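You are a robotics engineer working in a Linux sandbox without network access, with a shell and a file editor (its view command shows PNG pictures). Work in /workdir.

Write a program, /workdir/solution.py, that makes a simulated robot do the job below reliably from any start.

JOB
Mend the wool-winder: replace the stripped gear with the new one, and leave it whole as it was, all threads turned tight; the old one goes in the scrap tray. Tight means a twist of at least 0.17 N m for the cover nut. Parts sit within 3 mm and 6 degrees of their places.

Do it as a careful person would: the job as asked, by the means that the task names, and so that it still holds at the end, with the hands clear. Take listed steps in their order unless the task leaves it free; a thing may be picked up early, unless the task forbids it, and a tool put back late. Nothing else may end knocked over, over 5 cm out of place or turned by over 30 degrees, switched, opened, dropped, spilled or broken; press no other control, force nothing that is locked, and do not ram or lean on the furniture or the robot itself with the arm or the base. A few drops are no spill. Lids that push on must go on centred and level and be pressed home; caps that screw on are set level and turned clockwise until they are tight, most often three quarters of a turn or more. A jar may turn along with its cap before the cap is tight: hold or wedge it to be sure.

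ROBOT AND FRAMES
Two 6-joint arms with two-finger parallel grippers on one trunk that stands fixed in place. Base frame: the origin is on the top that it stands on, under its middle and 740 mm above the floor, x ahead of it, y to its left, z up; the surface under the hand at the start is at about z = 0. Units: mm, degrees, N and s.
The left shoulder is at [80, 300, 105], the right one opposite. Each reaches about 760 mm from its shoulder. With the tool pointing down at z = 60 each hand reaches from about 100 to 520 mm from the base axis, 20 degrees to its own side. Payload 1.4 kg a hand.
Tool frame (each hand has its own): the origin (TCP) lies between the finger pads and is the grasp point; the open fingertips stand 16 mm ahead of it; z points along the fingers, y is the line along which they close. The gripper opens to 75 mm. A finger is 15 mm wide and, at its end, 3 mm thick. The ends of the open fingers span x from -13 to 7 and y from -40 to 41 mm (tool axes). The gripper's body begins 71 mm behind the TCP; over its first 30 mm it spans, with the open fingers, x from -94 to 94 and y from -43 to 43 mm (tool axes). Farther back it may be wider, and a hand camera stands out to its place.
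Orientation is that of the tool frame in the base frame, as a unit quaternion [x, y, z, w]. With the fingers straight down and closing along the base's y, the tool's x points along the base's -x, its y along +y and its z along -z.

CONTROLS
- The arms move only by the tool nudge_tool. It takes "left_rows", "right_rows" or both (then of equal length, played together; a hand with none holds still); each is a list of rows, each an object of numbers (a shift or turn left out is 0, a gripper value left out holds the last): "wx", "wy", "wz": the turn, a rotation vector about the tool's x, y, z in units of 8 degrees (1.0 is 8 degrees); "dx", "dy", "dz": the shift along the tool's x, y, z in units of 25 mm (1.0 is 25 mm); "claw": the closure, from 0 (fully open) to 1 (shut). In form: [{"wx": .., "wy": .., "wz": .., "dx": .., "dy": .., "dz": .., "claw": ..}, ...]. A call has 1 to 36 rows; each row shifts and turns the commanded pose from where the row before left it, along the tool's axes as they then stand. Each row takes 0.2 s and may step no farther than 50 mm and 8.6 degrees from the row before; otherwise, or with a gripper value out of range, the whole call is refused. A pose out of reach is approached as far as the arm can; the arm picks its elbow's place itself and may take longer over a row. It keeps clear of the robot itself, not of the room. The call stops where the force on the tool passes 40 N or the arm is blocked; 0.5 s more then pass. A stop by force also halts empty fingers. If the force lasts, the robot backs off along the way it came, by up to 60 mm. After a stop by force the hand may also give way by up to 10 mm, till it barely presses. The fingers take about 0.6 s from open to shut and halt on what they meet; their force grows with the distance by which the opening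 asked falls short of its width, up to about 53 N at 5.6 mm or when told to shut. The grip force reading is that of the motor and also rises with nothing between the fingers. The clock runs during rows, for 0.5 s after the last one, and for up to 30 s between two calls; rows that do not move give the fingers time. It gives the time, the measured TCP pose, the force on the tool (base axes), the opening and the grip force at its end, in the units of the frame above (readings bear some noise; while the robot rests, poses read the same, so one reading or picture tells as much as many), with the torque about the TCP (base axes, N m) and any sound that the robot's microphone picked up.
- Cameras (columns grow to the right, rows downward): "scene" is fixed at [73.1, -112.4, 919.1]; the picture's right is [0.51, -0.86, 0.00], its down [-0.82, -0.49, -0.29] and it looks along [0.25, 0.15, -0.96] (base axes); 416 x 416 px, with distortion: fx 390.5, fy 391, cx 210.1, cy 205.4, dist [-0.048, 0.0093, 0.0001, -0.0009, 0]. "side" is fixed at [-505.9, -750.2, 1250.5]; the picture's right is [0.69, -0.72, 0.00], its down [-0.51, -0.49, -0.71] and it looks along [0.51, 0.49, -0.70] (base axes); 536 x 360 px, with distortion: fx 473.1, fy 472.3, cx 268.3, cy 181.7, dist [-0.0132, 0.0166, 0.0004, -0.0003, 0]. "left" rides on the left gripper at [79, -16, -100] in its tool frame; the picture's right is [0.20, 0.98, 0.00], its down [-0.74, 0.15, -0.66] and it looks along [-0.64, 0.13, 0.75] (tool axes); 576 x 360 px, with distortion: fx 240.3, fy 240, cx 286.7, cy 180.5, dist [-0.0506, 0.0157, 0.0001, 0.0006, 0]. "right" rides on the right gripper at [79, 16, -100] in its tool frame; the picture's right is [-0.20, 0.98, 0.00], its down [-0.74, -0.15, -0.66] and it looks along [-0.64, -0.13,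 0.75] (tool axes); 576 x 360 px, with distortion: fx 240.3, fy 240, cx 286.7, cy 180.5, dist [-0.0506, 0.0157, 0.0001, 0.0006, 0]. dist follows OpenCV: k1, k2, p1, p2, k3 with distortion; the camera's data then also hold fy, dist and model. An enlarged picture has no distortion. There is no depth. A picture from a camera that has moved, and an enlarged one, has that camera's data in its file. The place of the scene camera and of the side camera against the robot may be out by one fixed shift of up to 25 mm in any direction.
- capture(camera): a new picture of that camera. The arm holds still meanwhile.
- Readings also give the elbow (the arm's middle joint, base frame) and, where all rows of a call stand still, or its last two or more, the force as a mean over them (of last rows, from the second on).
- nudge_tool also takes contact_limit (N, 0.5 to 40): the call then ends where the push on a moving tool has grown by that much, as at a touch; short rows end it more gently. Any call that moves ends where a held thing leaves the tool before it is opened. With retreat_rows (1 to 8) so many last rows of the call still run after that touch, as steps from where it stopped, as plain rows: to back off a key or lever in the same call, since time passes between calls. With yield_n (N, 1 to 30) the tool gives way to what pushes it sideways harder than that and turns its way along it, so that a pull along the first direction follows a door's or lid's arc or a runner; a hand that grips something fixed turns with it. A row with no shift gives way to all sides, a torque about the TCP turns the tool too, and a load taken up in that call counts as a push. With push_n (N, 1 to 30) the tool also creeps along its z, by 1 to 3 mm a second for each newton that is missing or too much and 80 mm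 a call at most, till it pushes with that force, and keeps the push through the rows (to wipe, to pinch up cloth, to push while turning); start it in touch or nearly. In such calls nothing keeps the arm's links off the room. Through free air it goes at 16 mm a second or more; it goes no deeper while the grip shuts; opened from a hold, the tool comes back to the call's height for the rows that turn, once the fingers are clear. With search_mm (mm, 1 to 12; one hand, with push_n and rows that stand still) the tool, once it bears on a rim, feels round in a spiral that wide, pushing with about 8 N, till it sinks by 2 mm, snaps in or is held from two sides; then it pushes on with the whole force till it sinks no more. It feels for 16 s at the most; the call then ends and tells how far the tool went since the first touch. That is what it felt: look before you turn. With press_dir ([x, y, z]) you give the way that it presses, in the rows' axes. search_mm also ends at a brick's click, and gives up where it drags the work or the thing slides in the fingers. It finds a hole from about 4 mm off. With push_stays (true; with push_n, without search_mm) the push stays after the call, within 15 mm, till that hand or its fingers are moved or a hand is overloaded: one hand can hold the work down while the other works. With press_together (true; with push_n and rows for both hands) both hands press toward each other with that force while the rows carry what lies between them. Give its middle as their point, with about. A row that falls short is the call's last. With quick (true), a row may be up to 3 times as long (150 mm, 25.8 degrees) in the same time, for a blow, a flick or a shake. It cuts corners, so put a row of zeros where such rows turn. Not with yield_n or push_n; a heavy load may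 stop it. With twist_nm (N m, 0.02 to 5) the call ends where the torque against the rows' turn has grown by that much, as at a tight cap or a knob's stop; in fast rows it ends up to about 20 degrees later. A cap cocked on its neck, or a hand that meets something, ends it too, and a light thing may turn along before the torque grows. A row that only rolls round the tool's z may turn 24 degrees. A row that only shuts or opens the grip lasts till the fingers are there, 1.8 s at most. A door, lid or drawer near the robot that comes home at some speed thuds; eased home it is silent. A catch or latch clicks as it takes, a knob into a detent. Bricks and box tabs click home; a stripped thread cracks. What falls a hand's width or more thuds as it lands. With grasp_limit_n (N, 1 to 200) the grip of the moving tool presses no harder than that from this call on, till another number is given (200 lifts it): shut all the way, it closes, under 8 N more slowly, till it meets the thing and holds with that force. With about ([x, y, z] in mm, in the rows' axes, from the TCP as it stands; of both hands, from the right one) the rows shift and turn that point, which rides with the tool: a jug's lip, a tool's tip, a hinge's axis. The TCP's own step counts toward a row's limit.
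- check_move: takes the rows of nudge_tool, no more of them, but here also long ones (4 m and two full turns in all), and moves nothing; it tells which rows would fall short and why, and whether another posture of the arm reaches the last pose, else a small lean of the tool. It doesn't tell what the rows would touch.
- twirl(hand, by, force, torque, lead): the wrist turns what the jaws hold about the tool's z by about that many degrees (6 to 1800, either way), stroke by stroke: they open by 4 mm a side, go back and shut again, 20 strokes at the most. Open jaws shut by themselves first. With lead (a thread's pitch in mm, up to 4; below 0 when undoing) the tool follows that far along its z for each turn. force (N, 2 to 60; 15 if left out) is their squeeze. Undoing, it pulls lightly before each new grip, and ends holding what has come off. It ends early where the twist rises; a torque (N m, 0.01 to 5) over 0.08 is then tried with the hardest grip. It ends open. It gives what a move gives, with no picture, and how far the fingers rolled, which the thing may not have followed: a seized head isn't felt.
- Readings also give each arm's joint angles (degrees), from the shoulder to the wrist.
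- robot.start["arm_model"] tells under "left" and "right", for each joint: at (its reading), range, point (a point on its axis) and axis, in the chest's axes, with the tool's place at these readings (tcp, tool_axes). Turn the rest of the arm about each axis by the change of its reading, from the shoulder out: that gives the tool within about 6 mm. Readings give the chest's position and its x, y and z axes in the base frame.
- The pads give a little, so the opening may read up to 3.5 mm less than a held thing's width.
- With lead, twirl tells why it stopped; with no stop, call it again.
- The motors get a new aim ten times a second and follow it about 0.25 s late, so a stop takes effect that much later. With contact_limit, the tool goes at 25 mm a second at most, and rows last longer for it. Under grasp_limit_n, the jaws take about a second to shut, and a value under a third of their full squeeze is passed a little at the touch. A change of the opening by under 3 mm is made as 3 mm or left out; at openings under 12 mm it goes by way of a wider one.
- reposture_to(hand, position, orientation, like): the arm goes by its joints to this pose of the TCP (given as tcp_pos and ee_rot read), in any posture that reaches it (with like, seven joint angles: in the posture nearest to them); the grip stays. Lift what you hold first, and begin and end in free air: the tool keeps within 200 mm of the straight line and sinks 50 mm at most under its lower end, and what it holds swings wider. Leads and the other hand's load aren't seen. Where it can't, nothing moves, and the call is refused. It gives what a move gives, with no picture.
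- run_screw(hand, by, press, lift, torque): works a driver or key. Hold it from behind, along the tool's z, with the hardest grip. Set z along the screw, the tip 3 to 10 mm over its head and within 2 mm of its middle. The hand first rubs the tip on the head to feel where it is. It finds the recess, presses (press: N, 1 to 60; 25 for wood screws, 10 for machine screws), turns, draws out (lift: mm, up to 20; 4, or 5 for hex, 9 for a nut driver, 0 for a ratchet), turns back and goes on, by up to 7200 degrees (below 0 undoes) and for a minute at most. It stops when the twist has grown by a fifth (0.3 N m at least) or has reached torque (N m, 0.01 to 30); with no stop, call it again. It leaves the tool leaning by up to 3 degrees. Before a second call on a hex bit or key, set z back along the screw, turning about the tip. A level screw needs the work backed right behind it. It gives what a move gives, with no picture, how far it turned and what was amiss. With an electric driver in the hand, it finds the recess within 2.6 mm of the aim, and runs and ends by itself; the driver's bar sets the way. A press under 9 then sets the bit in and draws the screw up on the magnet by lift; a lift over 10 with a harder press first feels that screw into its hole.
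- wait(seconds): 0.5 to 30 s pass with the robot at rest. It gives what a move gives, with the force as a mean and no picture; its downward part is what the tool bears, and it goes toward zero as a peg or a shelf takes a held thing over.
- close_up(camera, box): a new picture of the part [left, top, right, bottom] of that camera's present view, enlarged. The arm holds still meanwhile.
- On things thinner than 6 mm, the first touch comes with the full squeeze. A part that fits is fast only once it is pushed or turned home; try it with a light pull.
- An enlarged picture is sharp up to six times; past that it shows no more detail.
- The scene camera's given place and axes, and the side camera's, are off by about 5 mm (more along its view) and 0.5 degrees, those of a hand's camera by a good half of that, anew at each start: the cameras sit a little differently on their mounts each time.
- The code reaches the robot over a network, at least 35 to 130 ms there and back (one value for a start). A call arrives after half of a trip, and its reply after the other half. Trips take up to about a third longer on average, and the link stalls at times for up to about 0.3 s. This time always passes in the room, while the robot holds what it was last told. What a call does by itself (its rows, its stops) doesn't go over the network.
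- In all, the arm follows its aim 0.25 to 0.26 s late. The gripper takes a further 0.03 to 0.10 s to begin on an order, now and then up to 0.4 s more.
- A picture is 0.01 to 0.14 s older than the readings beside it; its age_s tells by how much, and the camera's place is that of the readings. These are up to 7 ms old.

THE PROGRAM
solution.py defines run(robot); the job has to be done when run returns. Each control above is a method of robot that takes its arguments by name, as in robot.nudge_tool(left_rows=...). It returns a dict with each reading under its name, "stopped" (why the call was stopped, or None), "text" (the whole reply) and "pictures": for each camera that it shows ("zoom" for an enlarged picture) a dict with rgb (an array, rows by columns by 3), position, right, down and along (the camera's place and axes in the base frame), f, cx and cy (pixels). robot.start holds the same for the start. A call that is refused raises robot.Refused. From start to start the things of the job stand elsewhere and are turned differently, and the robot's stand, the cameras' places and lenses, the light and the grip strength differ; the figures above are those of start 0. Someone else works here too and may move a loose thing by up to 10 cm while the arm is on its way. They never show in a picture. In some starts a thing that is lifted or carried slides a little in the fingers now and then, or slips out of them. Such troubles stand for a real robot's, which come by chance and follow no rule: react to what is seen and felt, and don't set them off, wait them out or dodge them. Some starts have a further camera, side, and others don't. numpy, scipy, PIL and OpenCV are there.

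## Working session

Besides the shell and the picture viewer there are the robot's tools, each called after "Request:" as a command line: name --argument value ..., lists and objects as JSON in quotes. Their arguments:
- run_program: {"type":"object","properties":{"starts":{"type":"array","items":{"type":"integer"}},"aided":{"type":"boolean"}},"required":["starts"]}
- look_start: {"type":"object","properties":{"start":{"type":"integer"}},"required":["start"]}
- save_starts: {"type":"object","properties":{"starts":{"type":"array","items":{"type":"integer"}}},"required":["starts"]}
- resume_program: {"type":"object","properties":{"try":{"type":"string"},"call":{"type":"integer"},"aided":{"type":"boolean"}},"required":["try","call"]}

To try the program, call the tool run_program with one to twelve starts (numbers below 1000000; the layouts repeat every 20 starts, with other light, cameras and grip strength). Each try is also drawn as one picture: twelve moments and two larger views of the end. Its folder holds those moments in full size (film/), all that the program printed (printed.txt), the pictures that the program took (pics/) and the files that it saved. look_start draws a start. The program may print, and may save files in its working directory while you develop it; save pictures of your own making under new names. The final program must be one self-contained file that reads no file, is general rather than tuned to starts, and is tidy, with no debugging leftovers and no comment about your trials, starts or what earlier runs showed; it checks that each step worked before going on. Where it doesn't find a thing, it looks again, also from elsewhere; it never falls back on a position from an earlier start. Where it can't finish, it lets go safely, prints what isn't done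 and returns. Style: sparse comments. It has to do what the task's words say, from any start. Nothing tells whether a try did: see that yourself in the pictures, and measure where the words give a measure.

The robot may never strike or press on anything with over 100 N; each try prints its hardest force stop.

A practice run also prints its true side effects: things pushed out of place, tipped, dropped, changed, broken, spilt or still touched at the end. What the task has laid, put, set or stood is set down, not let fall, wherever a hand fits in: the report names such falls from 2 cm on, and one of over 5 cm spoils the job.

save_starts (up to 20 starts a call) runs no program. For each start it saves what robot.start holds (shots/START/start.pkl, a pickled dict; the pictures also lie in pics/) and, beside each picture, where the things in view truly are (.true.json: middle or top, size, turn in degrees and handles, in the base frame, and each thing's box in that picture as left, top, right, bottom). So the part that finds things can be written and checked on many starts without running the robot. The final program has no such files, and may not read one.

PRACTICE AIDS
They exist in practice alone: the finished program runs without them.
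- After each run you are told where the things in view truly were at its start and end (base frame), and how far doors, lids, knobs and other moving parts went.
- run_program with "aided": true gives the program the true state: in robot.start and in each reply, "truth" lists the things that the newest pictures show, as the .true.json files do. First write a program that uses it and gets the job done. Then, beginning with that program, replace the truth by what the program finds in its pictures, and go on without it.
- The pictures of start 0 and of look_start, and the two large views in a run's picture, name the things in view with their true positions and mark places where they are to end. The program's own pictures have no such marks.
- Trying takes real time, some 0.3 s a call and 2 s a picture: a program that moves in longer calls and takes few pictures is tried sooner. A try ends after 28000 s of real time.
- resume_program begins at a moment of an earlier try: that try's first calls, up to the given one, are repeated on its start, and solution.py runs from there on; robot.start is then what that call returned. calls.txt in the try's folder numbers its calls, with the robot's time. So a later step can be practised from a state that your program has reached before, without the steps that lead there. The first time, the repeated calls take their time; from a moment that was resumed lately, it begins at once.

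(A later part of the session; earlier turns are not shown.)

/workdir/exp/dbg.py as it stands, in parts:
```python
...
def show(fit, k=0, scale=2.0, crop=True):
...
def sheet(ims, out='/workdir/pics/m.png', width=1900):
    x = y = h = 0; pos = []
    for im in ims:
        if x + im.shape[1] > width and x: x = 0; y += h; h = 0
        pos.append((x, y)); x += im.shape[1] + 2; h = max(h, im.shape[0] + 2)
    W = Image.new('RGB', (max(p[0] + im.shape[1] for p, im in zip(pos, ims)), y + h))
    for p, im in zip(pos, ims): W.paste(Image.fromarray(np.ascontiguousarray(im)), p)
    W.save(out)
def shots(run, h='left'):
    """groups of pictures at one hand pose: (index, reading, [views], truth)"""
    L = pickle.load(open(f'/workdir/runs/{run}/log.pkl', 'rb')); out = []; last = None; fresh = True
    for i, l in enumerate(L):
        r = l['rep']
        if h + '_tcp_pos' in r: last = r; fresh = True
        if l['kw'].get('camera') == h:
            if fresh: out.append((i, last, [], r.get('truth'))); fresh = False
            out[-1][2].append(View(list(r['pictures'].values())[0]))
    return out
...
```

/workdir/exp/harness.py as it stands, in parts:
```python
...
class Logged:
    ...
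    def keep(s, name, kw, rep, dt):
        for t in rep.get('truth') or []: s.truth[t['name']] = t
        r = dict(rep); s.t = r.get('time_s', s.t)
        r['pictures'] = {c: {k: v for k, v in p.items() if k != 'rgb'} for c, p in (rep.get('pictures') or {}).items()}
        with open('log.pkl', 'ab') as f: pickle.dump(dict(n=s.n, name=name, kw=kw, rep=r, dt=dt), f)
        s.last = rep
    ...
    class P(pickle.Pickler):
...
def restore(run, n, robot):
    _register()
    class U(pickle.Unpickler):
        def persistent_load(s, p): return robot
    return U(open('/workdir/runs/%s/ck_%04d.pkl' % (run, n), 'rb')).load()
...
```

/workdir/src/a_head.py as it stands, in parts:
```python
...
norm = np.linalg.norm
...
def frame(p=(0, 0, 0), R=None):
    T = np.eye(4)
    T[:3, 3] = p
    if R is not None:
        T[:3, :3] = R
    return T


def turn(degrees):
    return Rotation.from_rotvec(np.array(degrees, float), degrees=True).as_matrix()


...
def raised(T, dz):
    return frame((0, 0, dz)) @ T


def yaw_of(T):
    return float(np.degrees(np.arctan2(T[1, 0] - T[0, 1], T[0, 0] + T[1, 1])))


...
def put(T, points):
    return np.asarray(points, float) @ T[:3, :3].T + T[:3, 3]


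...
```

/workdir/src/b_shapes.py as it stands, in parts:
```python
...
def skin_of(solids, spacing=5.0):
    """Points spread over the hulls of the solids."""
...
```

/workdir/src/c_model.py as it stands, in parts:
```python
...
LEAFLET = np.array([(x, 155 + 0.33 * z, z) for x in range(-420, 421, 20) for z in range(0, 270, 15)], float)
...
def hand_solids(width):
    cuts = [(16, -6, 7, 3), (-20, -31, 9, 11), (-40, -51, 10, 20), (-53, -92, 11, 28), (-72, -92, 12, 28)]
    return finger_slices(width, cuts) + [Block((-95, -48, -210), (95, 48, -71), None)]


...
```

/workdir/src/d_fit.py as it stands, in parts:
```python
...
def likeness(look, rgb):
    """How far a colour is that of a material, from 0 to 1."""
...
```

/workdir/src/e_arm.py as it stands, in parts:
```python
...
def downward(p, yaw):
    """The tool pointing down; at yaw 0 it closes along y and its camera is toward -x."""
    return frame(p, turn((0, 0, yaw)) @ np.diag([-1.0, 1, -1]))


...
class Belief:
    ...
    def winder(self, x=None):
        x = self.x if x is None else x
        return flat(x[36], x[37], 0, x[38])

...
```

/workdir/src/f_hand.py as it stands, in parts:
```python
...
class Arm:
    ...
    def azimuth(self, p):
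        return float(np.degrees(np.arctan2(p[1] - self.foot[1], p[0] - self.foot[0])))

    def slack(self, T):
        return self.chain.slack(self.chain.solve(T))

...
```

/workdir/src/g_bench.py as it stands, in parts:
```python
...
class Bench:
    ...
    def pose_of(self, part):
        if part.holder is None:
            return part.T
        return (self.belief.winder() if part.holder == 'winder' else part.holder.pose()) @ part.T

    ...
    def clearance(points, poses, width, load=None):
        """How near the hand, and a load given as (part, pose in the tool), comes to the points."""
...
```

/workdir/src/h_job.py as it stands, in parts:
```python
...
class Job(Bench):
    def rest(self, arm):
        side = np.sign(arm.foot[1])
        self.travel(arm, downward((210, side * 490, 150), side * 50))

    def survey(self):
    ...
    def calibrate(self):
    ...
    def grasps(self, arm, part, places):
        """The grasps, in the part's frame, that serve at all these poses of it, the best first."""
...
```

Request:
run_program --starts '[0,12,19]' --aided true

```text
start 0: the program crashed; ended at 21 s after 26 calls; force stops 0; side effects: none; picture: runs/008_start0/film.png
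truly, at the start (base frame, mm): winder base middle [337.0, 159.0, 52.0], turned -67.0 degrees; gear cover middle [331.0, 173.0, 48.0], turned -67.0 degrees; drive gear middle [317.0, 207.0, 38.0], turned -67.0 degrees; new gear middle [222.0, -159.0, 15.0], turned -103.0 degrees; cover nut middle [296.0, 257.0, 53.0], turned -67.0 degrees; cover nut middle [367.0, 89.0, 53.0], turned -67.0 degrees; hand wheel middle [317.0, 207.0, 65.0], turned -67.0 degrees; winding cone middle [346.0, 138.0, 84.0], turned -56.0 degrees; stripped gear middle [334.0, 166.0, 29.0], turned -60.0 degrees; scrap top [373.0, -235.0, 10.0], turned -91.0 degrees; scrap tray middle [373.0, -235.0, 17.0], turned -91.0 degrees; project board middle [317.0, 61.0, 3.0], turned -91.0 degrees; winder leaflet middle [579.0, 29.0, 133.0], turned -91.0 degrees
truly, at the end (base frame, mm): winder base middle [337.0, 159.0, 52.0], turned -67.0 degrees; gear cover middle [331.0, 173.0, 48.0], turned -67.0 degrees; drive gear middle [317.0, 207.0, 38.0], turned -67.0 degrees; new gear middle [222.0, -159.0, 15.0], turned -103.0 degrees; cover nut middle [296.0, 257.0, 53.0], turned -67.0 degrees; cover nut middle [367.0, 89.0, 53.0], turned -67.0 degrees; hand wheel middle [317.0, 207.0, 65.0], turned -67.0 degrees; winding cone middle [346.0, 138.0, 84.0], turned -56.0 degrees; stripped gear middle [334.0, 166.0, 29.0], turned -60.0 degrees; scrap top [373.0, -235.0, 10.0], turned -91.0 degrees; project board middle [317.0, 61.0, 3.0], turned -91.0 degrees; winder leaflet middle [579.0, 29.0, 133.0], turned -91.0 degrees; scrap tray middle [373.0, -235.0, 17.0], turned -91.0 degrees
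Traceback (most recent call last):
  File "solution.py", line 1031, in run
    pull(job, job.cone, (76, 0, 62.4)); checkpoint(job, 'cone off')
    ~~~~^^^^^^^^^^^^^^^^^^^^^^^^^^^^^^
  File "solution.py", line 1008, in pull
    say('hold', [round(o[0][0], 2) for o in options], brief(H), brief(P @ grasp), time.time() - t)
                                                      ~~~~~^^^
  File "solution.py", line 1002, in brief
    def brief(T): return '(%.1f %.1f %.1f yaw %.1f tilt %.1f)' % (*T[:3, 3], yaw_of(T @ downward((0, 0, 0), 0)) if T[2, 2] < 0 else yaw_of(T), min(tilt_of(T), 180 - tilt_of(T)))
                                                                   ~^^^^^^^
TypeError: 'NoneType' object is not subscriptable

start 12: the program crashed; ended at 21 s after 26 calls; force stops 0; side effects: none; picture: runs/008_start12/film.png
truly, at the start (base frame, mm): winder base middle [334.0, 187.0, 52.0], turned -90.0 degrees; gear cover middle [334.0, 202.0, 48.0], turned -90.0 degrees; drive gear middle [334.0, 239.0, 38.0], turned -90.0 degrees; new gear middle [186.0, -96.0, 15.0], turned -55.0 degrees; spindle gear middle [334.0, 164.0, 38.0], turned -78.0 degrees; cover nut middle [333.0, 293.0, 53.0], turned -90.0 degrees; cover nut middle [335.0, 111.0, 53.0], turned -90.0 degrees; hand wheel middle [334.0, 239.0, 65.0], turned -90.0 degrees; winding cone middle [334.0, 164.0, 84.0], turned -78.0 degrees; stripped gear middle [334.0, 194.0, 29.0], turned -82.0 degrees; scrap top [352.0, -218.0, 10.0], turned -89.0 degrees; scrap tray middle [352.0, -218.0, 17.0], turned -89.0 degrees; winder leaflet middle [572.0, 159.0, 133.0], turned -86.0 degrees; project board middle [285.0, 75.0, 3.0], turned -89.0 degrees
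truly, at the end (base frame, mm): winder base middle [334.0, 187.0, 52.0], turned -90.0 degrees; gear cover middle [334.0, 202.0, 48.0], turned -90.0 degrees; drive gear middle [334.0, 239.0, 38.0], turned -90.0 degrees; new gear middle [186.0, -96.0, 15.0], turned -55.0 degrees; spindle gear middle [334.0, 164.0, 38.0], turned -78.0 degrees; cover nut middle [333.0, 293.0, 53.0], turned -90.0 degrees; cover nut middle [335.0, 111.0, 53.0], turned -90.0 degrees; hand wheel middle [334.0, 239.0, 65.0], turned -90.0 degrees; winding cone middle [334.0, 164.0, 84.0], turned -78.0 degrees; stripped gear middle [334.0, 194.0, 29.0], turned -82.0 degrees; scrap top [352.0, -218.0, 10.0], turned -89.0 degrees; project board middle [285.0, 75.0, 3.0], turned -89.0 degrees; winder leaflet middle [572.0, 159.0, 133.0], turned -86.0 degrees; scrap tray middle [352.0, -218.0, 17.0], turned -89.0 degrees
Traceback (most recent call last):
  File "solution.py", line 1031, in run
    pull(job, job.cone, (76, 0, 62.4)); checkpoint(job, 'cone off')
    ~~~~^^^^^^^^^^^^^^^^^^^^^^^^^^^^^^
  File "solution.py", line 1008, in pull
    say('hold', [round(o[0][0], 2) for o in options], brief(H), brief(P @ grasp), time.time() - t)
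                                                      ~~~~~^^^
  File "solution.py", line 1002, in brief
    def brief(T): return '(%.1f %.1f %.1f yaw %.1f tilt %.1f)' % (*T[:3, 3], yaw_of(T @ downward((0, 0, 0), 0)) if T[2, 2] < 0 else yaw_of(T), min(tilt_of(T), 180 - tilt_of(T)))
                                                                   ~^^^^^^^
TypeError: 'NoneType' object is not subscriptable

start 19: the program crashed; ended at 66 s after 60 calls; force stops 0; side effects: ww cone is still touched; ww base is still touched; picture: runs/008_start19/film.png
truly, at the start (base frame, mm): winder base middle [332.0, 29.0, 52.0], turned -93.0 degrees; gear cover middle [333.0, 44.0, 48.0], turned -93.0 degrees; drive gear middle [335.0, 80.0, 38.0], turned -93.0 degrees; new gear middle [320.0, -195.0, 15.0], turned -105.0 degrees; cover nut middle [338.0, 134.0, 53.0], turned -93.0 degrees; cover nut middle [327.0, -47.0, 53.0], turned -93.0 degrees; hand wheel middle [335.0, 80.0, 65.0], turned -93.0 degrees; winding cone middle [330.0, 6.0, 84.0], turned -82.0 degrees; stripped gear middle [332.0, 36.0, 29.0], turned -86.0 degrees; scrap top [173.0, 7.0, 10.0], turned 86.0 degrees; winder leaflet middle [583.0, 106.0, 133.0], turned -89.0 degrees; project board middle [316.0, 55.0, 3.0], turned -89.0 degrees; scrap tray middle [172.0, 7.0, 17.0], turned 86.0 degrees; project board middle [520.0, 30.0, -207.0], turned -90.0 degrees
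truly, at the end (base frame, mm): winder base middle [336.0, 31.0, 51.0], turned -92.0 degrees; gear cover middle [336.0, 46.0, 48.0], turned -92.0 degrees; drive gear middle [338.0, 83.0, 38.0], turned -92.0 degrees; new gear middle [321.0, -195.0, 15.0], turned -105.0 degrees; spindle gear middle [335.0, 8.0, 38.0], turned -81.0 degrees; cover nut middle [340.0, 137.0, 53.0], turned -92.0 degrees; cover nut middle [333.0, -45.0, 53.0], turned -92.0 degrees; hand wheel middle [338.0, 83.0, 65.0], turned -92.0 degrees; winding cone middle [335.0, 8.0, 106.0], turned -81.0 degrees; stripped gear middle [336.0, 38.0, 29.0], turned -85.0 degrees; scrap top [173.0, 7.0, 10.0], turned 86.0 degrees; project board middle [316.0, 55.0, 3.0], turned -89.0 degrees; scrap tray middle [172.0, 7.0, 17.0], turned 86.0 degrees; winder leaflet middle [583.0, 106.0, 133.0], turned -89.0 degrees; project board middle [520.0, 30.0, -207.0], turned -90.0 degrees
Traceback (most recent call last):
  File "solution.py", line 1031, in run
    pull(job, job.cone, (76, 0, 62.4)); checkpoint(job, 'cone off')
    ~~~~^^^^^^^^^^^^^^^^^^^^^^^^^^^^^^
  File "solution.py", line 1018, in pull
    other.note(job.robot.last)
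    ~~~~~~~~~~^^^^^^^^^^^^^^^^
  File "solution.py", line 606, in note
    self.read = frame(mine['tcp_pos'], Rotation.from_quat(mine['ee_rot']).as_matrix())
                      ~~~~^^^^^^^^^^^
KeyError: 'tcp_pos'
```

```bash
cd /workdir && for s in 0 12 19; do cat runs/008_start$s/dev.txt; done; ls runs/008_start19/pics | tr '\n' ' '; cat >> exp/dbg.py <<'E'
OFFLINE = True
os_ = __import__('os')
exec(compile(open('/workdir/exp/harness.py').read(), 'harness', 'exec'))
def load_log(run):
    L = []
    with open(f'/workdir/runs/{run}/log.pkl', 'rb') as f:
        while True:
            try: L.append(pickle.load(f))
            except EOFError: return L
def with_rgb(run, l):
    for c, p in l['rep'].get('pictures', {}).items():
        if 'rgb' not in p: p['rgb'] = np.array(Image.open('/workdir/runs/%s/pics/%03d_%s.png' % (run, l['n'], c)).convert('RGB'))
    return l['rep']
class Replay:
    """gives the logged replies in order"""
    Refused = RuntimeError
    def __init__(s, run, n=0):
        s.run, s.L, s.n, s.t = run, {l['n']: l for l in load_log(run)}, n, 0
        s.start = with_rgb(run, s.L[0]) if 0 in s.L else None
    def __getattr__(s, name):
        def call(**kw):
            s.n += 1; l = s.L[s.n]; assert l['name'] == name, (s.n, l['name'], name)
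            s.last = with_rgb(s.run, l); return s.last
        return call
def replay(run, n): return restore(run, n, Replay(run, n))
E
cat > /tmp/h.py <<'E'
exec(open('/workdir/exp/dbg.py').read())
for run in ('008_start0','008_start12'):
    job=replay(run,26); arm=job.right; P=job.pose_of(job.cone); spot=put(job.belief.winder(),(76,0,62.4))
    print(spot,norm(spot[:2]-arm.foot))
    points = np.vstack([put(job.pose_of(part), part.skin) for part in job.parts] + [put(job.board, LEAFLET)])
    G=job.grasps(job.left,job.cone,[P]); print([round(yaw_of(P@g@downward((0,0,0),0))) for g in G])
    g=G[0]; others = np.vstack([put(raised(P@g,dz), skin_of(hand_solids(75), 12)) for dz in(0,30)])
    for lean in (35,45,55,65,75):
      for swing in(-20,0,20):
        o=[]
        for roll in (-90,-45,0,45,90):
            R = turn((0, 0, arm.azimuth(spot) + swing)) @ turn((0, -lean, 0)) @ downward(spot, roll)[:3, :3]
            T = frame(spot - R @ np.r_[np.clip(-20 * R[2, :2], (-5, -2.5), (5, 2.5)), 16], R)
            o.append('%4.0f %4.0f %4.0f |'%(job.clearance(others,[T,raised(T,20)],0),job.clearance(points,[raised(T,12)],0),min(arm.slack(T), arm.slack(raised(T, 40)))))
        print(lean,'%3d'%swing,*o)
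E
python3 /tmp/h.py
```

```text
tips True [  80.45  -16.39 -103.22]
search (332.9 142.9 0.0 yaw -65.2 tilt 0.0) 0.3699288121227053
sight 0.76 1612 [-8.01  6.12 -2.15 -1.26 -1.99 -0.23] (334.9 164.4 0.0 yaw -65.5 tilt 0.0)
sight 0.73 2023 [ 0.37  0.4   0.24 -0.13 -0.22  0.13] (334.2 165.4 0.0 yaw -65.2 tilt 0.0)
sight 0.78 1677 [-0.05 -0.15  0.35 -0.01  0.01 -0.03] (333.5 165.3 0.0 yaw -65.3 tilt 0.0)
right tips True [ 76.9   17.38 -94.2 ]
      truth winder base [337.0, 159.0, 52.0] -67.0 0 [6.0, 97.0]
      truth new gear [222.0, -159.0, 15.0] -103.0 0 [6.0, 24.0]
      truth project board [317.0, 61.0, 3.0] -91.0 0 [0.0, 6.0]
      truth scrap tray [373.0, -235.0, 17.0] -91.0 0 [6.0, 28.0]
(212.7 -156.5 6.0 yaw 0.0 tilt 0.0) (364.5 -231.4 6.0 yaw -90.0 tilt 0.0) (309.5 65.3 6.0 yaw -90.7 tilt 0.0)
== checkpoint 26 calibrated t=20
tips True [ 79.89 -14.06 -97.27]
search (337.1 188.5 0.0 yaw -87.0 tilt 0.0) 0.6116229167206662
sight 0.74 1885 [-0.86  1.95 -8.01  0.04 -0.04  0.  ] (334.5 191.5 0.0 yaw -87.0 tilt 0.0)
sight 0.72 1909 [-3.05 -1.34 -0.06 -0.09  0.14 -0.01] (332.0 193.0 0.0 yaw -85.0 tilt 0.0)
sight 0.75 1700 [ 4.65  0.41  0.34  0.34  0.26 -0.14] (330.5 188.2 0.0 yaw -85.5 tilt 0.0)
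right tips True [ 75.1   11.74 -97.88]
      truth winder base [334.0, 187.0, 52.0] -90.0 0 [6.0, 97.0]
      truth new gear [186.0, -96.0, 15.0] -55.0 0 [6.0, 24.0]
      truth project board [285.0, 75.0, 3.0] -89.0 0 [0.0, 6.0]
      truth scrap tray [352.0, -218.0, 17.0] -89.0 0 [6.0, 28.0]
(174.9 -98.4 6.0 yaw 0.0 tilt 0.0) (341.5 -222.6 6.0 yaw -89.2 tilt 0.0) (276.5 72.2 6.0 yaw -89.3 tilt 0.0)
== checkpoint 26 calibrated t=19
tips True [  76.59  -18.39 -103.29]
search (330.9 12.6 0.0 yaw -96.5 tilt 0.0) 0.26016005545013415
sight 0.75 1734 [-7.03 -5.64 -0.83 -0.73 -2.32  3.41] (331.6 33.0 0.0 yaw -93.1 tilt 0.0)
sight 0.70 1967 [ 0.49 -0.51  0.65 -0.24 -0.26  0.18] (330.8 35.0 0.0 yaw -92.4 tilt 0.0)
sight 0.77 1557 [ 0.64 -0.97  0.66 -0.11  0.08 -0.15] (329.0 34.3 0.0 yaw -92.2 tilt 0.0)
right tips True [ 78.04  14.53 -98.79]
      truth winder base [332.0, 29.0, 52.0] -93.0 0 [6.0, 97.0]
      truth new gear [320.0, -195.0, 15.0] -105.0 0 [6.0, 24.0]
      truth project board [316.0, 55.0, 3.0] -89.0 0 [0.0, 6.0]
      truth scrap tray [172.0, 7.0, 17.0] 86.0 7 [0.0, 33.0]
      truth project board [520.0, 30.0, -207.0] -90.0 0 [-210.0, -204.0]
(316.5 -192.4 6.0 yaw 0.0 tilt 0.0) (162.0 13.7 6.0 yaw -93.9 tilt 0.0) (311.4 60.7 6.0 yaw -88.8 tilt 0.0)
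== checkpoint 26 calibrated t=21
hold [0, 0, 0, np.float64(0.01)] (323.4 -54.3 73.4 yaw 4.1 tilt 65.0) (328.1 11.3 94.4 yaw 27.8 tilt 0.0) 3.819685220718384
hold sight 0.59 1585 [6.51 1.41 0.67 1.68 0.27 0.86] (327.4 30.5 0.0 yaw -91.9 tilt 0.0)
      [37] stopped in row 3 (right hand): the force on the tool changed by as much as was asked; the commanded pose now l heard=None
hold touch [-2.8   6.02 -3.5   0.12  0.33  0.3 ] [ 0.5 -0.6 -0.4]
hold push [-3.5  -1.14 13.94 -7.45 -2.88 -5.4 ] [-5.33 -2.06 11.76]
sight 0.77 1568 [-0.05  1.36  0.54 -0.19  0.13  0.51] (329.5 30.5 0.0 yaw -92.1 tilt 0.0)
at grasp [-0.31 -0.18  0.34  0.03 -0.02 -0.15] [-1.   1.4 -0.8]
gripped [-0.06 -0.18 -0.24  0.07  0.23  0.08] [-0.37  0.36 -0.25] 30.3
  pull 1 [-0.35 -0.54  1.15] [-1.3  1.3  0.1] [-6.0, -4.6, 22.3] 30.3
  pull 2 [-0.25 -0.33  1.86] [-1.7  1.6 -3.5] [-5.9, -4.7, 22.6] 30.3
  pull 3 [-0.04 -0.22  2.49] [ 0.  -0.6 -8. ] [-6.2, -5.2, 21.8] 30.3
  pull 4 [0.96 0.37 3.21] [ 1.3 -1.3 -9.4] [-6.7, -4.2, 20.5] 30.3
      [56]  heard=pop
  pull 5 [0.79 0.55 7.89] [ 0.4 -1.1 -1. ] [-7.0, -4.0, 21.5] 30.3
  pull 6 [0.79 0.55 7.89] [ 0.6 -1.8 -1.1] [-5.1, -3.1, 22.4] 30.3
  pull 7 [ 0.44  1.17 13.97] [-0.8  1.6 -0.8] [-4.6, -2.9, 20.9] 30.3
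      truth winder base [336.0, 31.0, 51.0] -92.0 0 [6.0, 97.0]
      truth winding cone [335.0, 8.0, 106.0] -81.0 0 [68.0, 144.0]
000_left.json 000_left.png 000_right.json 000_right.png 000_scene.json 000_scene.png 000_side.json 000_side.png 004_scene.json 004_scene.png 007_left.json 007_left.png 008_zoom.json 008_zoom.png 009_zoom.json 009_zoom.png 010_left.json 010_left.png 011_left.json 011_left.png 012_zoom.json 012_zoom.png 013_zoom.json 013_zoom.png 014_zoom.json 014_zoom.png 016_left.json 016_left.png 017_zoom.json 017_zoom.png 018_zoom.json 018_zoom.png 019_zoom.json 019_zoom.png 022_left.json 022_left.png 023_zoom.json 023_zoom.png 024_zoom.json 024_zoom.png 025_zoom.json 025_zoom.png 026_right.json 026_right.png 027_zoom.json 027_zoom.png 028_zoom.json 028_zoom.png 029_scene.json 029_scene.png 033_right.json 033_right.png 034_zoom.json 034_zoom.png 035_zoom.json 035_zoom.png 036_zoom.json 036_zoom.png 045_side.json 045_side.png 049_left.json 049_left.png 050_zoom.json 050_zoom.png 051_zoom.json 051_zoom.png 052_zoom.json 052_zoom.png 059_side.json 059_side.png 070_scene.json 070_scene.png [365.27  96.24  62.4 ] 500.13747770207357
[-135, 75, -125, 65, -115, 55, -105, 45, -95, 35, -85, 25, -75, 15, -65, 5, -25, -55, -5, -35, -15, -45, 85, -145]
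35 -20  -48    9   12 |  -48    9   48 |  -48    8   43 |  -48    7   43 |  -48    8   49 |
35   0  -48    9   33 |  -48    8   49 |  -45    9   47 |  -48    9   49 |  -48    9   33 |
35  20  -46   10   49 |  -37    8   43 |  -44    8   43 |  -48    8   48 |  -46   10   12 |
45 -20  -42    9   13 |  -45    8   58 |  -47    8   61 |  -48    7   61 |  -42    9   52 |
45   0  -34    9   33 |  -39    8   68 |  -45    8   65 |  -48    7   68 |  -34    9   33 |
45  20  -31    9   52 |  -26    7   61 |  -38    8   61 |  -45    7   58 |  -31    9   13 |
55 -20  -35   10   15 |  -34    8   58 |  -46    8   65 |  -42    7   63 |  -35   10   49 |
55   0  -23   10   32 |  -28    8   58 |  -42    8   61 |  -37    7   58 |  -23   10   32 |
55  20  -20   10   49 |  -18    7   63 |  -33    8   65 |  -33    8   58 |  -20   10   15 |
65 -20  -23   10   18 |  -21    8   47 |  -33    8   53 |  -33    8   56 |  -23   10   45 |
65   0  -12   10   31 |  -17    8   48 |  -30    8   50 |  -24    8   48 |  -12   10   31 |
65  20  -10   10   45 |  -10    8   56 |  -26    8   53 |  -21    7   47 |  -10   10   18 |
75 -20  -12   11   22 |   -8    8   39 |  -20    9   44 |  -22    7   46 |  -12   11   39 |
75   0   -2   11   30 |   -7    8   39 |  -13    9   40 |  -11    8   39 |   -2   11   30 |
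75  20    1   11   39 |    1    7   46 |  -11    9   44 |   -9    8   39 |    1   11   22 |
[336.41 112.45  62.4 ] 496.64657573801946
[-136, 84, 74, -126, 64, -116, 54, -106, 44, -96, 34, -86, 24, -76, 14, -26, -66, 4, -36, -56, -16, -6, -46, -146, 94]
35 -20  -43    9   12 |  -47    8   48 |  -47    9   44 |  -48    9   44 |  -43    9   49 |
35   0  -37   10   33 |  -45    8   50 |  -47    8   47 |  -48    8   50 |  -37   10   33 |
35  20  -37    6   49 |  -35    8   44 |  -45    8   44 |  -48    8   48 |  -37    9   12 |
45 -20  -29    9   13 |  -38    8   58 |  -45    8   62 |  -44    7   61 |  -29    9   52 |
45   0  -24    9   33 |  -34    7   68 |  -44    8   65 |  -39    8   68 |  -24    9   33 |
45  20  -23   -1   52 |  -24    7   61 |  -43    8   62 |  -36    8   58 |  -23    9   13 |
55 -20  -19   10   15 |  -24    8   57 |  -35    8   64 |  -33    7   63 |  -19   10   49 |
55   0  -12   10   32 |  -23    7   57 |  -34    8   60 |  -25    8   57 |  -12   10   32 |
55  20  -12   -3   49 |  -15    7   63 |  -35    8   64 |  -24    8   57 |  -12   10   15 |
65 -20   -9   10   18 |  -11    8   46 |  -20    8   52 |  -20    8   55 |   -9   10   45 |
65   0   -2   10   31 |  -12    7   47 |  -17    8   49 |  -12    7   47 |   -2   10   31 |
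65  20   -3   -1   45 |   -4    7   55 |  -17    8   52 |  -11    7   46 |   -3   10   18 |
75 -20    0   11   22 |   -5    8   38 |   -9    9   44 |   -9    8   46 |    0   11   39 |
75   0    8   11   30 |   -4    7   38 |   -9    9   40 |   -6    7   38 |    8   11   30 |
75  20    8   -2   39 |    5    5   46 |   -9    9   44 |   -6    7   38 |    8   11   22 |
```

View /workdir/runs/008_start19/film.png

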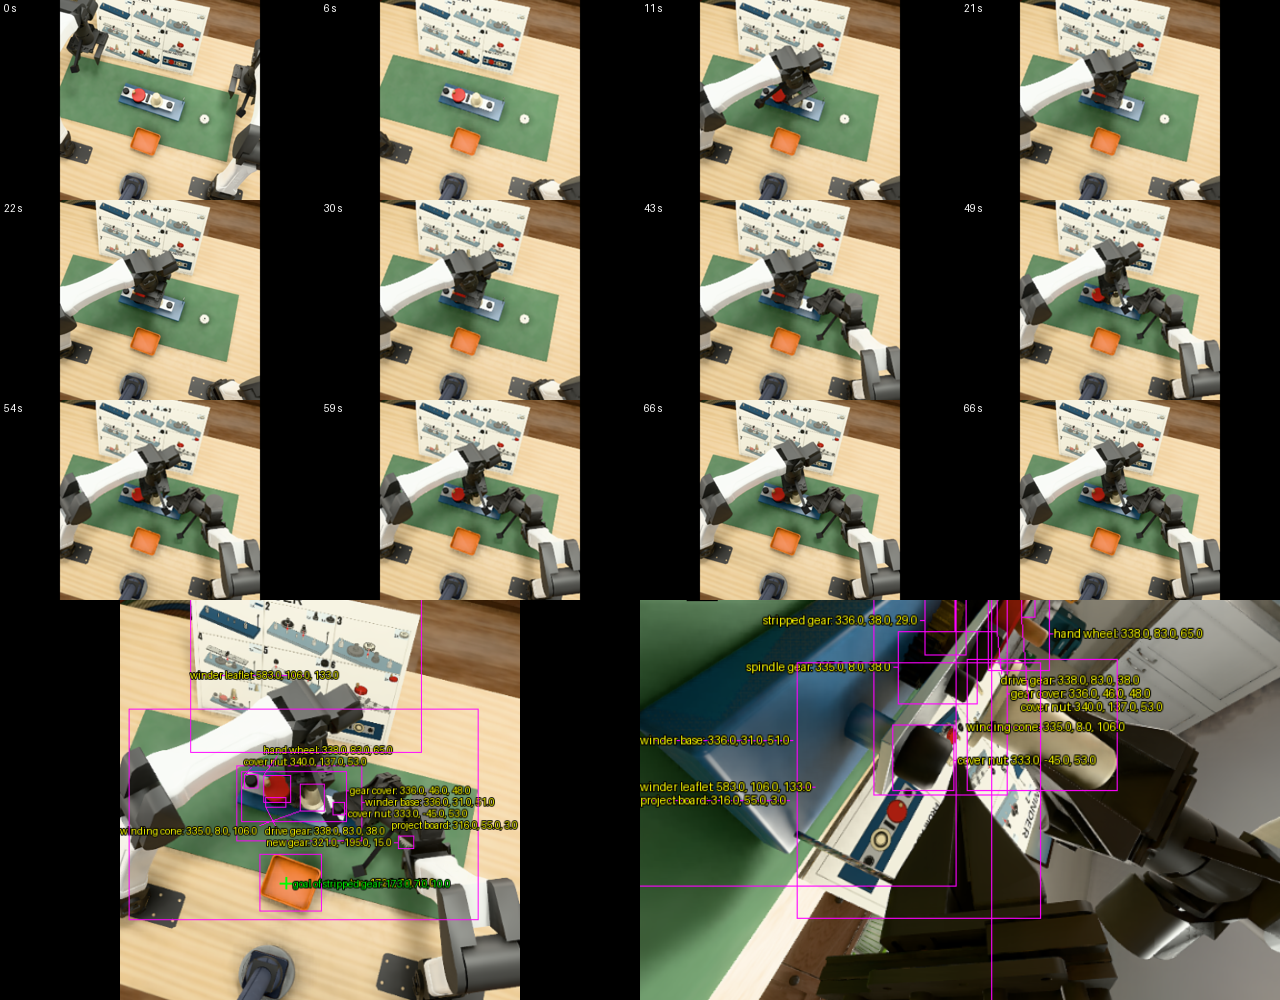

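```bash
cd /workdir && cat > /tmp/h.py <<'E'
exec(open('/workdir/exp/dbg.py').read())
ims=[]
for run in ('008_start12','008_start19','008_start0'):
    r=Replay(run,0); job=Job(r)
    F=[]; _Fit=Fit
    class Fit(_Fit):
        def __init__(s,*a,**k): _Fit.__init__(s,*a,**k); F.append(s)
    for arm in job.arms: job.rest(arm)
    job.survey(); job.calibrate(); Fit=_Fit
    print('x',job.belief.x[:18],'\nsd',np.sqrt(np.diag(job.belief.P))[:18], np.sqrt(np.diag(job.belief.P))[36:])
    if run.endswith('12'): ims+=[show(F[0],k,1,False) for k in (1,2)]
    f=F[1]; v=f.probes[0].view; ims.append(show(F[2],0,1,False)); ims.append(np.dstack([np.uint8(255*likeness(l,v.smooth)) for l in('red','green','blue')]))
sheet(ims,width=1200)
E
python3 /tmp/h.py
```

```text
Traceback (most recent call last):
  File "/tmp/h.py", line 9, in <module>
    job.survey(); job.calibrate(); Fit=_Fit
    ~~~~~~~~~~^^
  File "/workdir/src/h_job.py", line 9, in survey
    view = View(self.robot.capture(camera='scene')['pictures']['scene'])
                ~~~~~~~~~~~~~~~~~~^^^^^^^^^^^^^^^^
  File "<string>", line 60, in call
  File "<string>", line 49, in with_rgb
FileNotFoundError: [Errno 2] No such file or directory: '/workdir/runs/008_start12/pics/003_scene.png'
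```

View /workdir/pics/m.png

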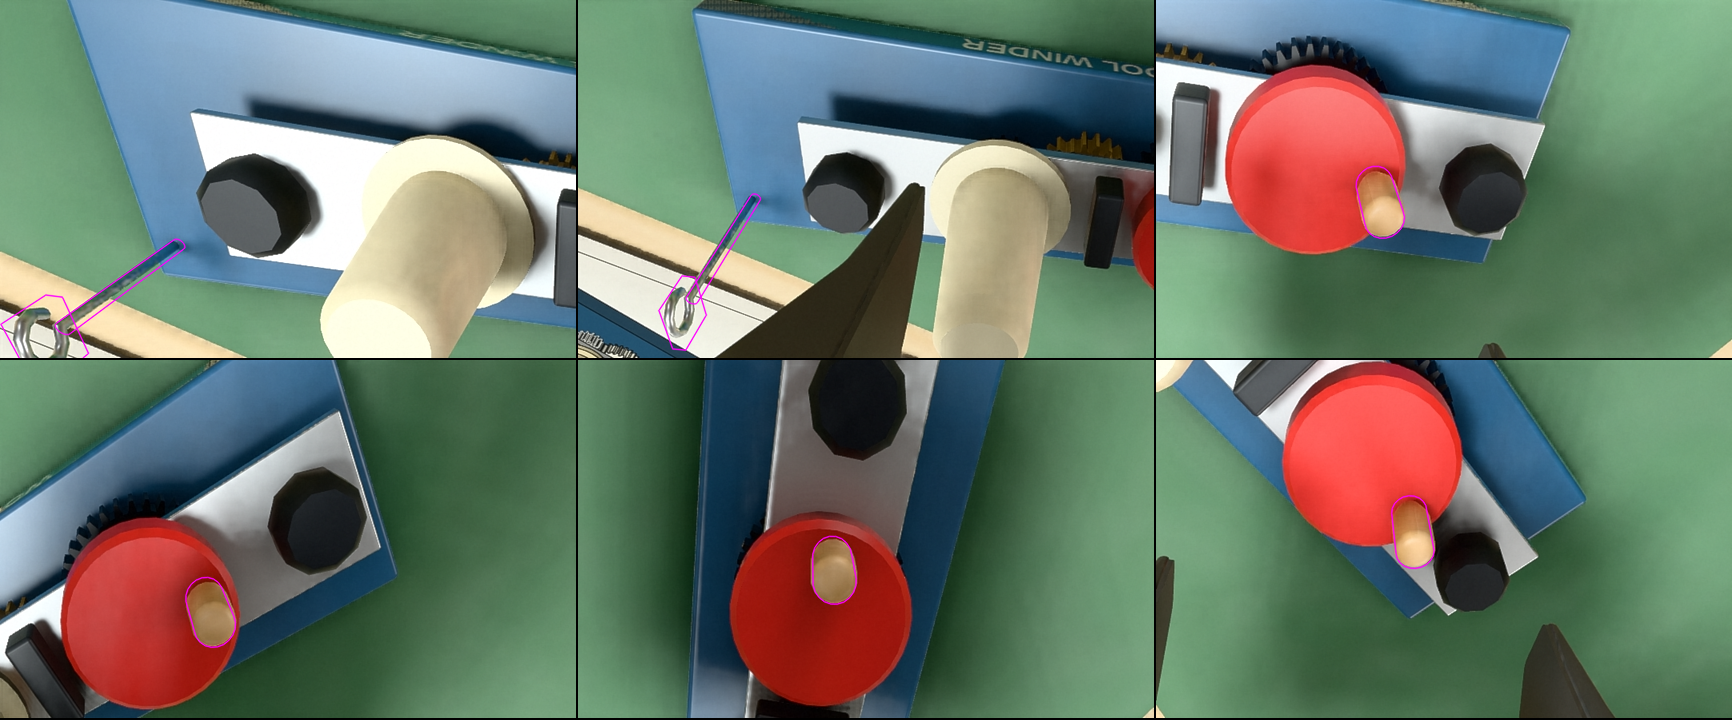

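```bash
cd /workdir && head -30 runs/008_start19/calls.txt | tr '\n' ';'; python3 - <<'E'
s=open('exp/dbg.py').read()
s=s.replace("except EOFError: return L","""except EOFError: break
    files = sorted(glob.glob(f'/workdir/runs/{run}/pics/*.png'), key=lambda f: int(f.split('/')[-1].split('_')[0]))
    todo = [l for l in L[1:] if l['rep']['pictures']]
    later = [f for f in files if not f.split('/')[-1].startswith('000_')]
    if len(later) != len(todo): print('pictures', len(later), 'calls', len(todo))
    for l, f in zip(todo, later[-len(todo):] if len(later) > len(todo) else later): l['file'] = f
    return L""")
s=s.replace("Image.open('/workdir/runs/%s/pics/%03d_%s.png' % (run, l['n'], c))","Image.open(l.get('file') or '/workdir/runs/%s/pics/000_%s.png' % (run, c))")
open('exp/dbg.py','w').write(s)
E
python3 /tmp/h.py
```

```text
1 3.1 s nudge_tool;2 6.1 s nudge_tool;3 6.1 s capture;4 11.3 s nudge_tool;5 11.4 s capture;6 11.5 s close_up;7 11.5 s close_up;8 11.6 s capture;9 11.7 s capture;10 11.8 s close_up;11 11.9 s close_up;12 11.9 s close_up;13 15.8 s nudge_tool;14 15.9 s capture;15 15.9 s close_up;16 16.0 s close_up;17 16.0 s close_up;18 20.6 s nudge_tool;19 20.6 s capture;20 20.7 s close_up;21 20.8 s close_up;22 20.8 s close_up;23 21.5 s capture;24 21.6 s close_up;25 21.6 s close_up;26 21.8 s capture;27 29.8 s nudge_tool;28 34.3 s nudge_tool;29 34.3 s capture;30 34.4 s close_up;tips True [ 79.89 -14.06 -97.27]
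search (337.1 188.5 0.0 yaw -87.0 tilt 0.0) 0.6116229167206662
sight 0.74 1885 [-0.86  1.95 -8.01  0.04 -0.04  0.  ] (334.5 191.5 0.0 yaw -87.0 tilt 0.0)
sight 0.72 1909 [-3.05 -1.34 -0.06 -0.09  0.14 -0.01] (332.0 193.0 0.0 yaw -85.0 tilt 0.0)
sight 0.75 1700 [ 4.65  0.41  0.34  0.34  0.26 -0.14] (330.5 188.2 0.0 yaw -85.5 tilt 0.0)
x [-0.03 -0.68  0.01  1.56 -0.11  1.63 -0.68 -0.01  0.01  0.07 -0.26 -0.12  0.38 -0.04 -0.02  0.15  0.09  0.03] 
sd [0.4  0.51 0.52 0.41 0.29 1.13 0.49 0.55 0.6  0.28 0.29 1.81 0.24 0.2  0.5  0.08 0.08 0.3 ] [2.56 2.47 1.27]
tips True [  76.59  -18.39 -103.29]
search (330.9 12.6 0.0 yaw -96.5 tilt 0.0) 0.26016005545013415
sight 0.75 1734 [-7.03 -5.64 -0.83 -0.73 -2.32  3.41] (331.6 33.0 0.0 yaw -93.1 tilt 0.0)
sight 0.70 1967 [ 0.49 -0.51  0.65 -0.24 -0.26  0.18] (330.8 35.0 0.0 yaw -92.4 tilt 0.0)
sight 0.77 1557 [ 0.64 -0.97  0.66 -0.11  0.08 -0.15] (329.0 34.3 0.0 yaw -92.2 tilt 0.0)
x [ 0.13 -0.06  0.34  0.98  2.32  0.77 -0.41  0.33 -0.    0.1  -0.04 -0.6   0.16 -0.02  0.04  0.01 -0.19  0.02] 
sd [0.39 0.51 0.51 0.4  0.32 1.19 0.37 0.52 0.6  0.29 0.28 1.82 0.21 0.19 0.5  0.08 0.08 0.29] [2.51 2.36 1.35]
tips True [  80.45  -16.39 -103.22]
search (332.9 142.9 0.0 yaw -65.2 tilt 0.0) 0.3699288121227053
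sight 0.76 1612 [-8.01  6.12 -2.15 -1.26 -1.99 -0.23] (334.9 164.4 0.0 yaw -65.5 tilt 0.0)
sight 0.73 2023 [ 0.37  0.4   0.24 -0.13 -0.22  0.13] (334.2 165.4 0.0 yaw -65.2 tilt 0.0)
sight 0.78 1677 [-0.05 -0.15  0.35 -0.01  0.01 -0.03] (333.5 165.3 0.0 yaw -65.3 tilt 0.0)
x [-0.04 -0.09  0.11  1.01  2.07  0.02 -0.21  0.11  0.    0.11 -0.07  0.02  0.05  0.03 -0.   -0.08 -0.2  -0.06] 
sd [0.39 0.51 0.52 0.4  0.3  0.81 0.46 0.54 0.6  0.28 0.29 1.81 0.21 0.19 0.5  0.08 0.08 0.27] [2.36 2.52 0.85]
```

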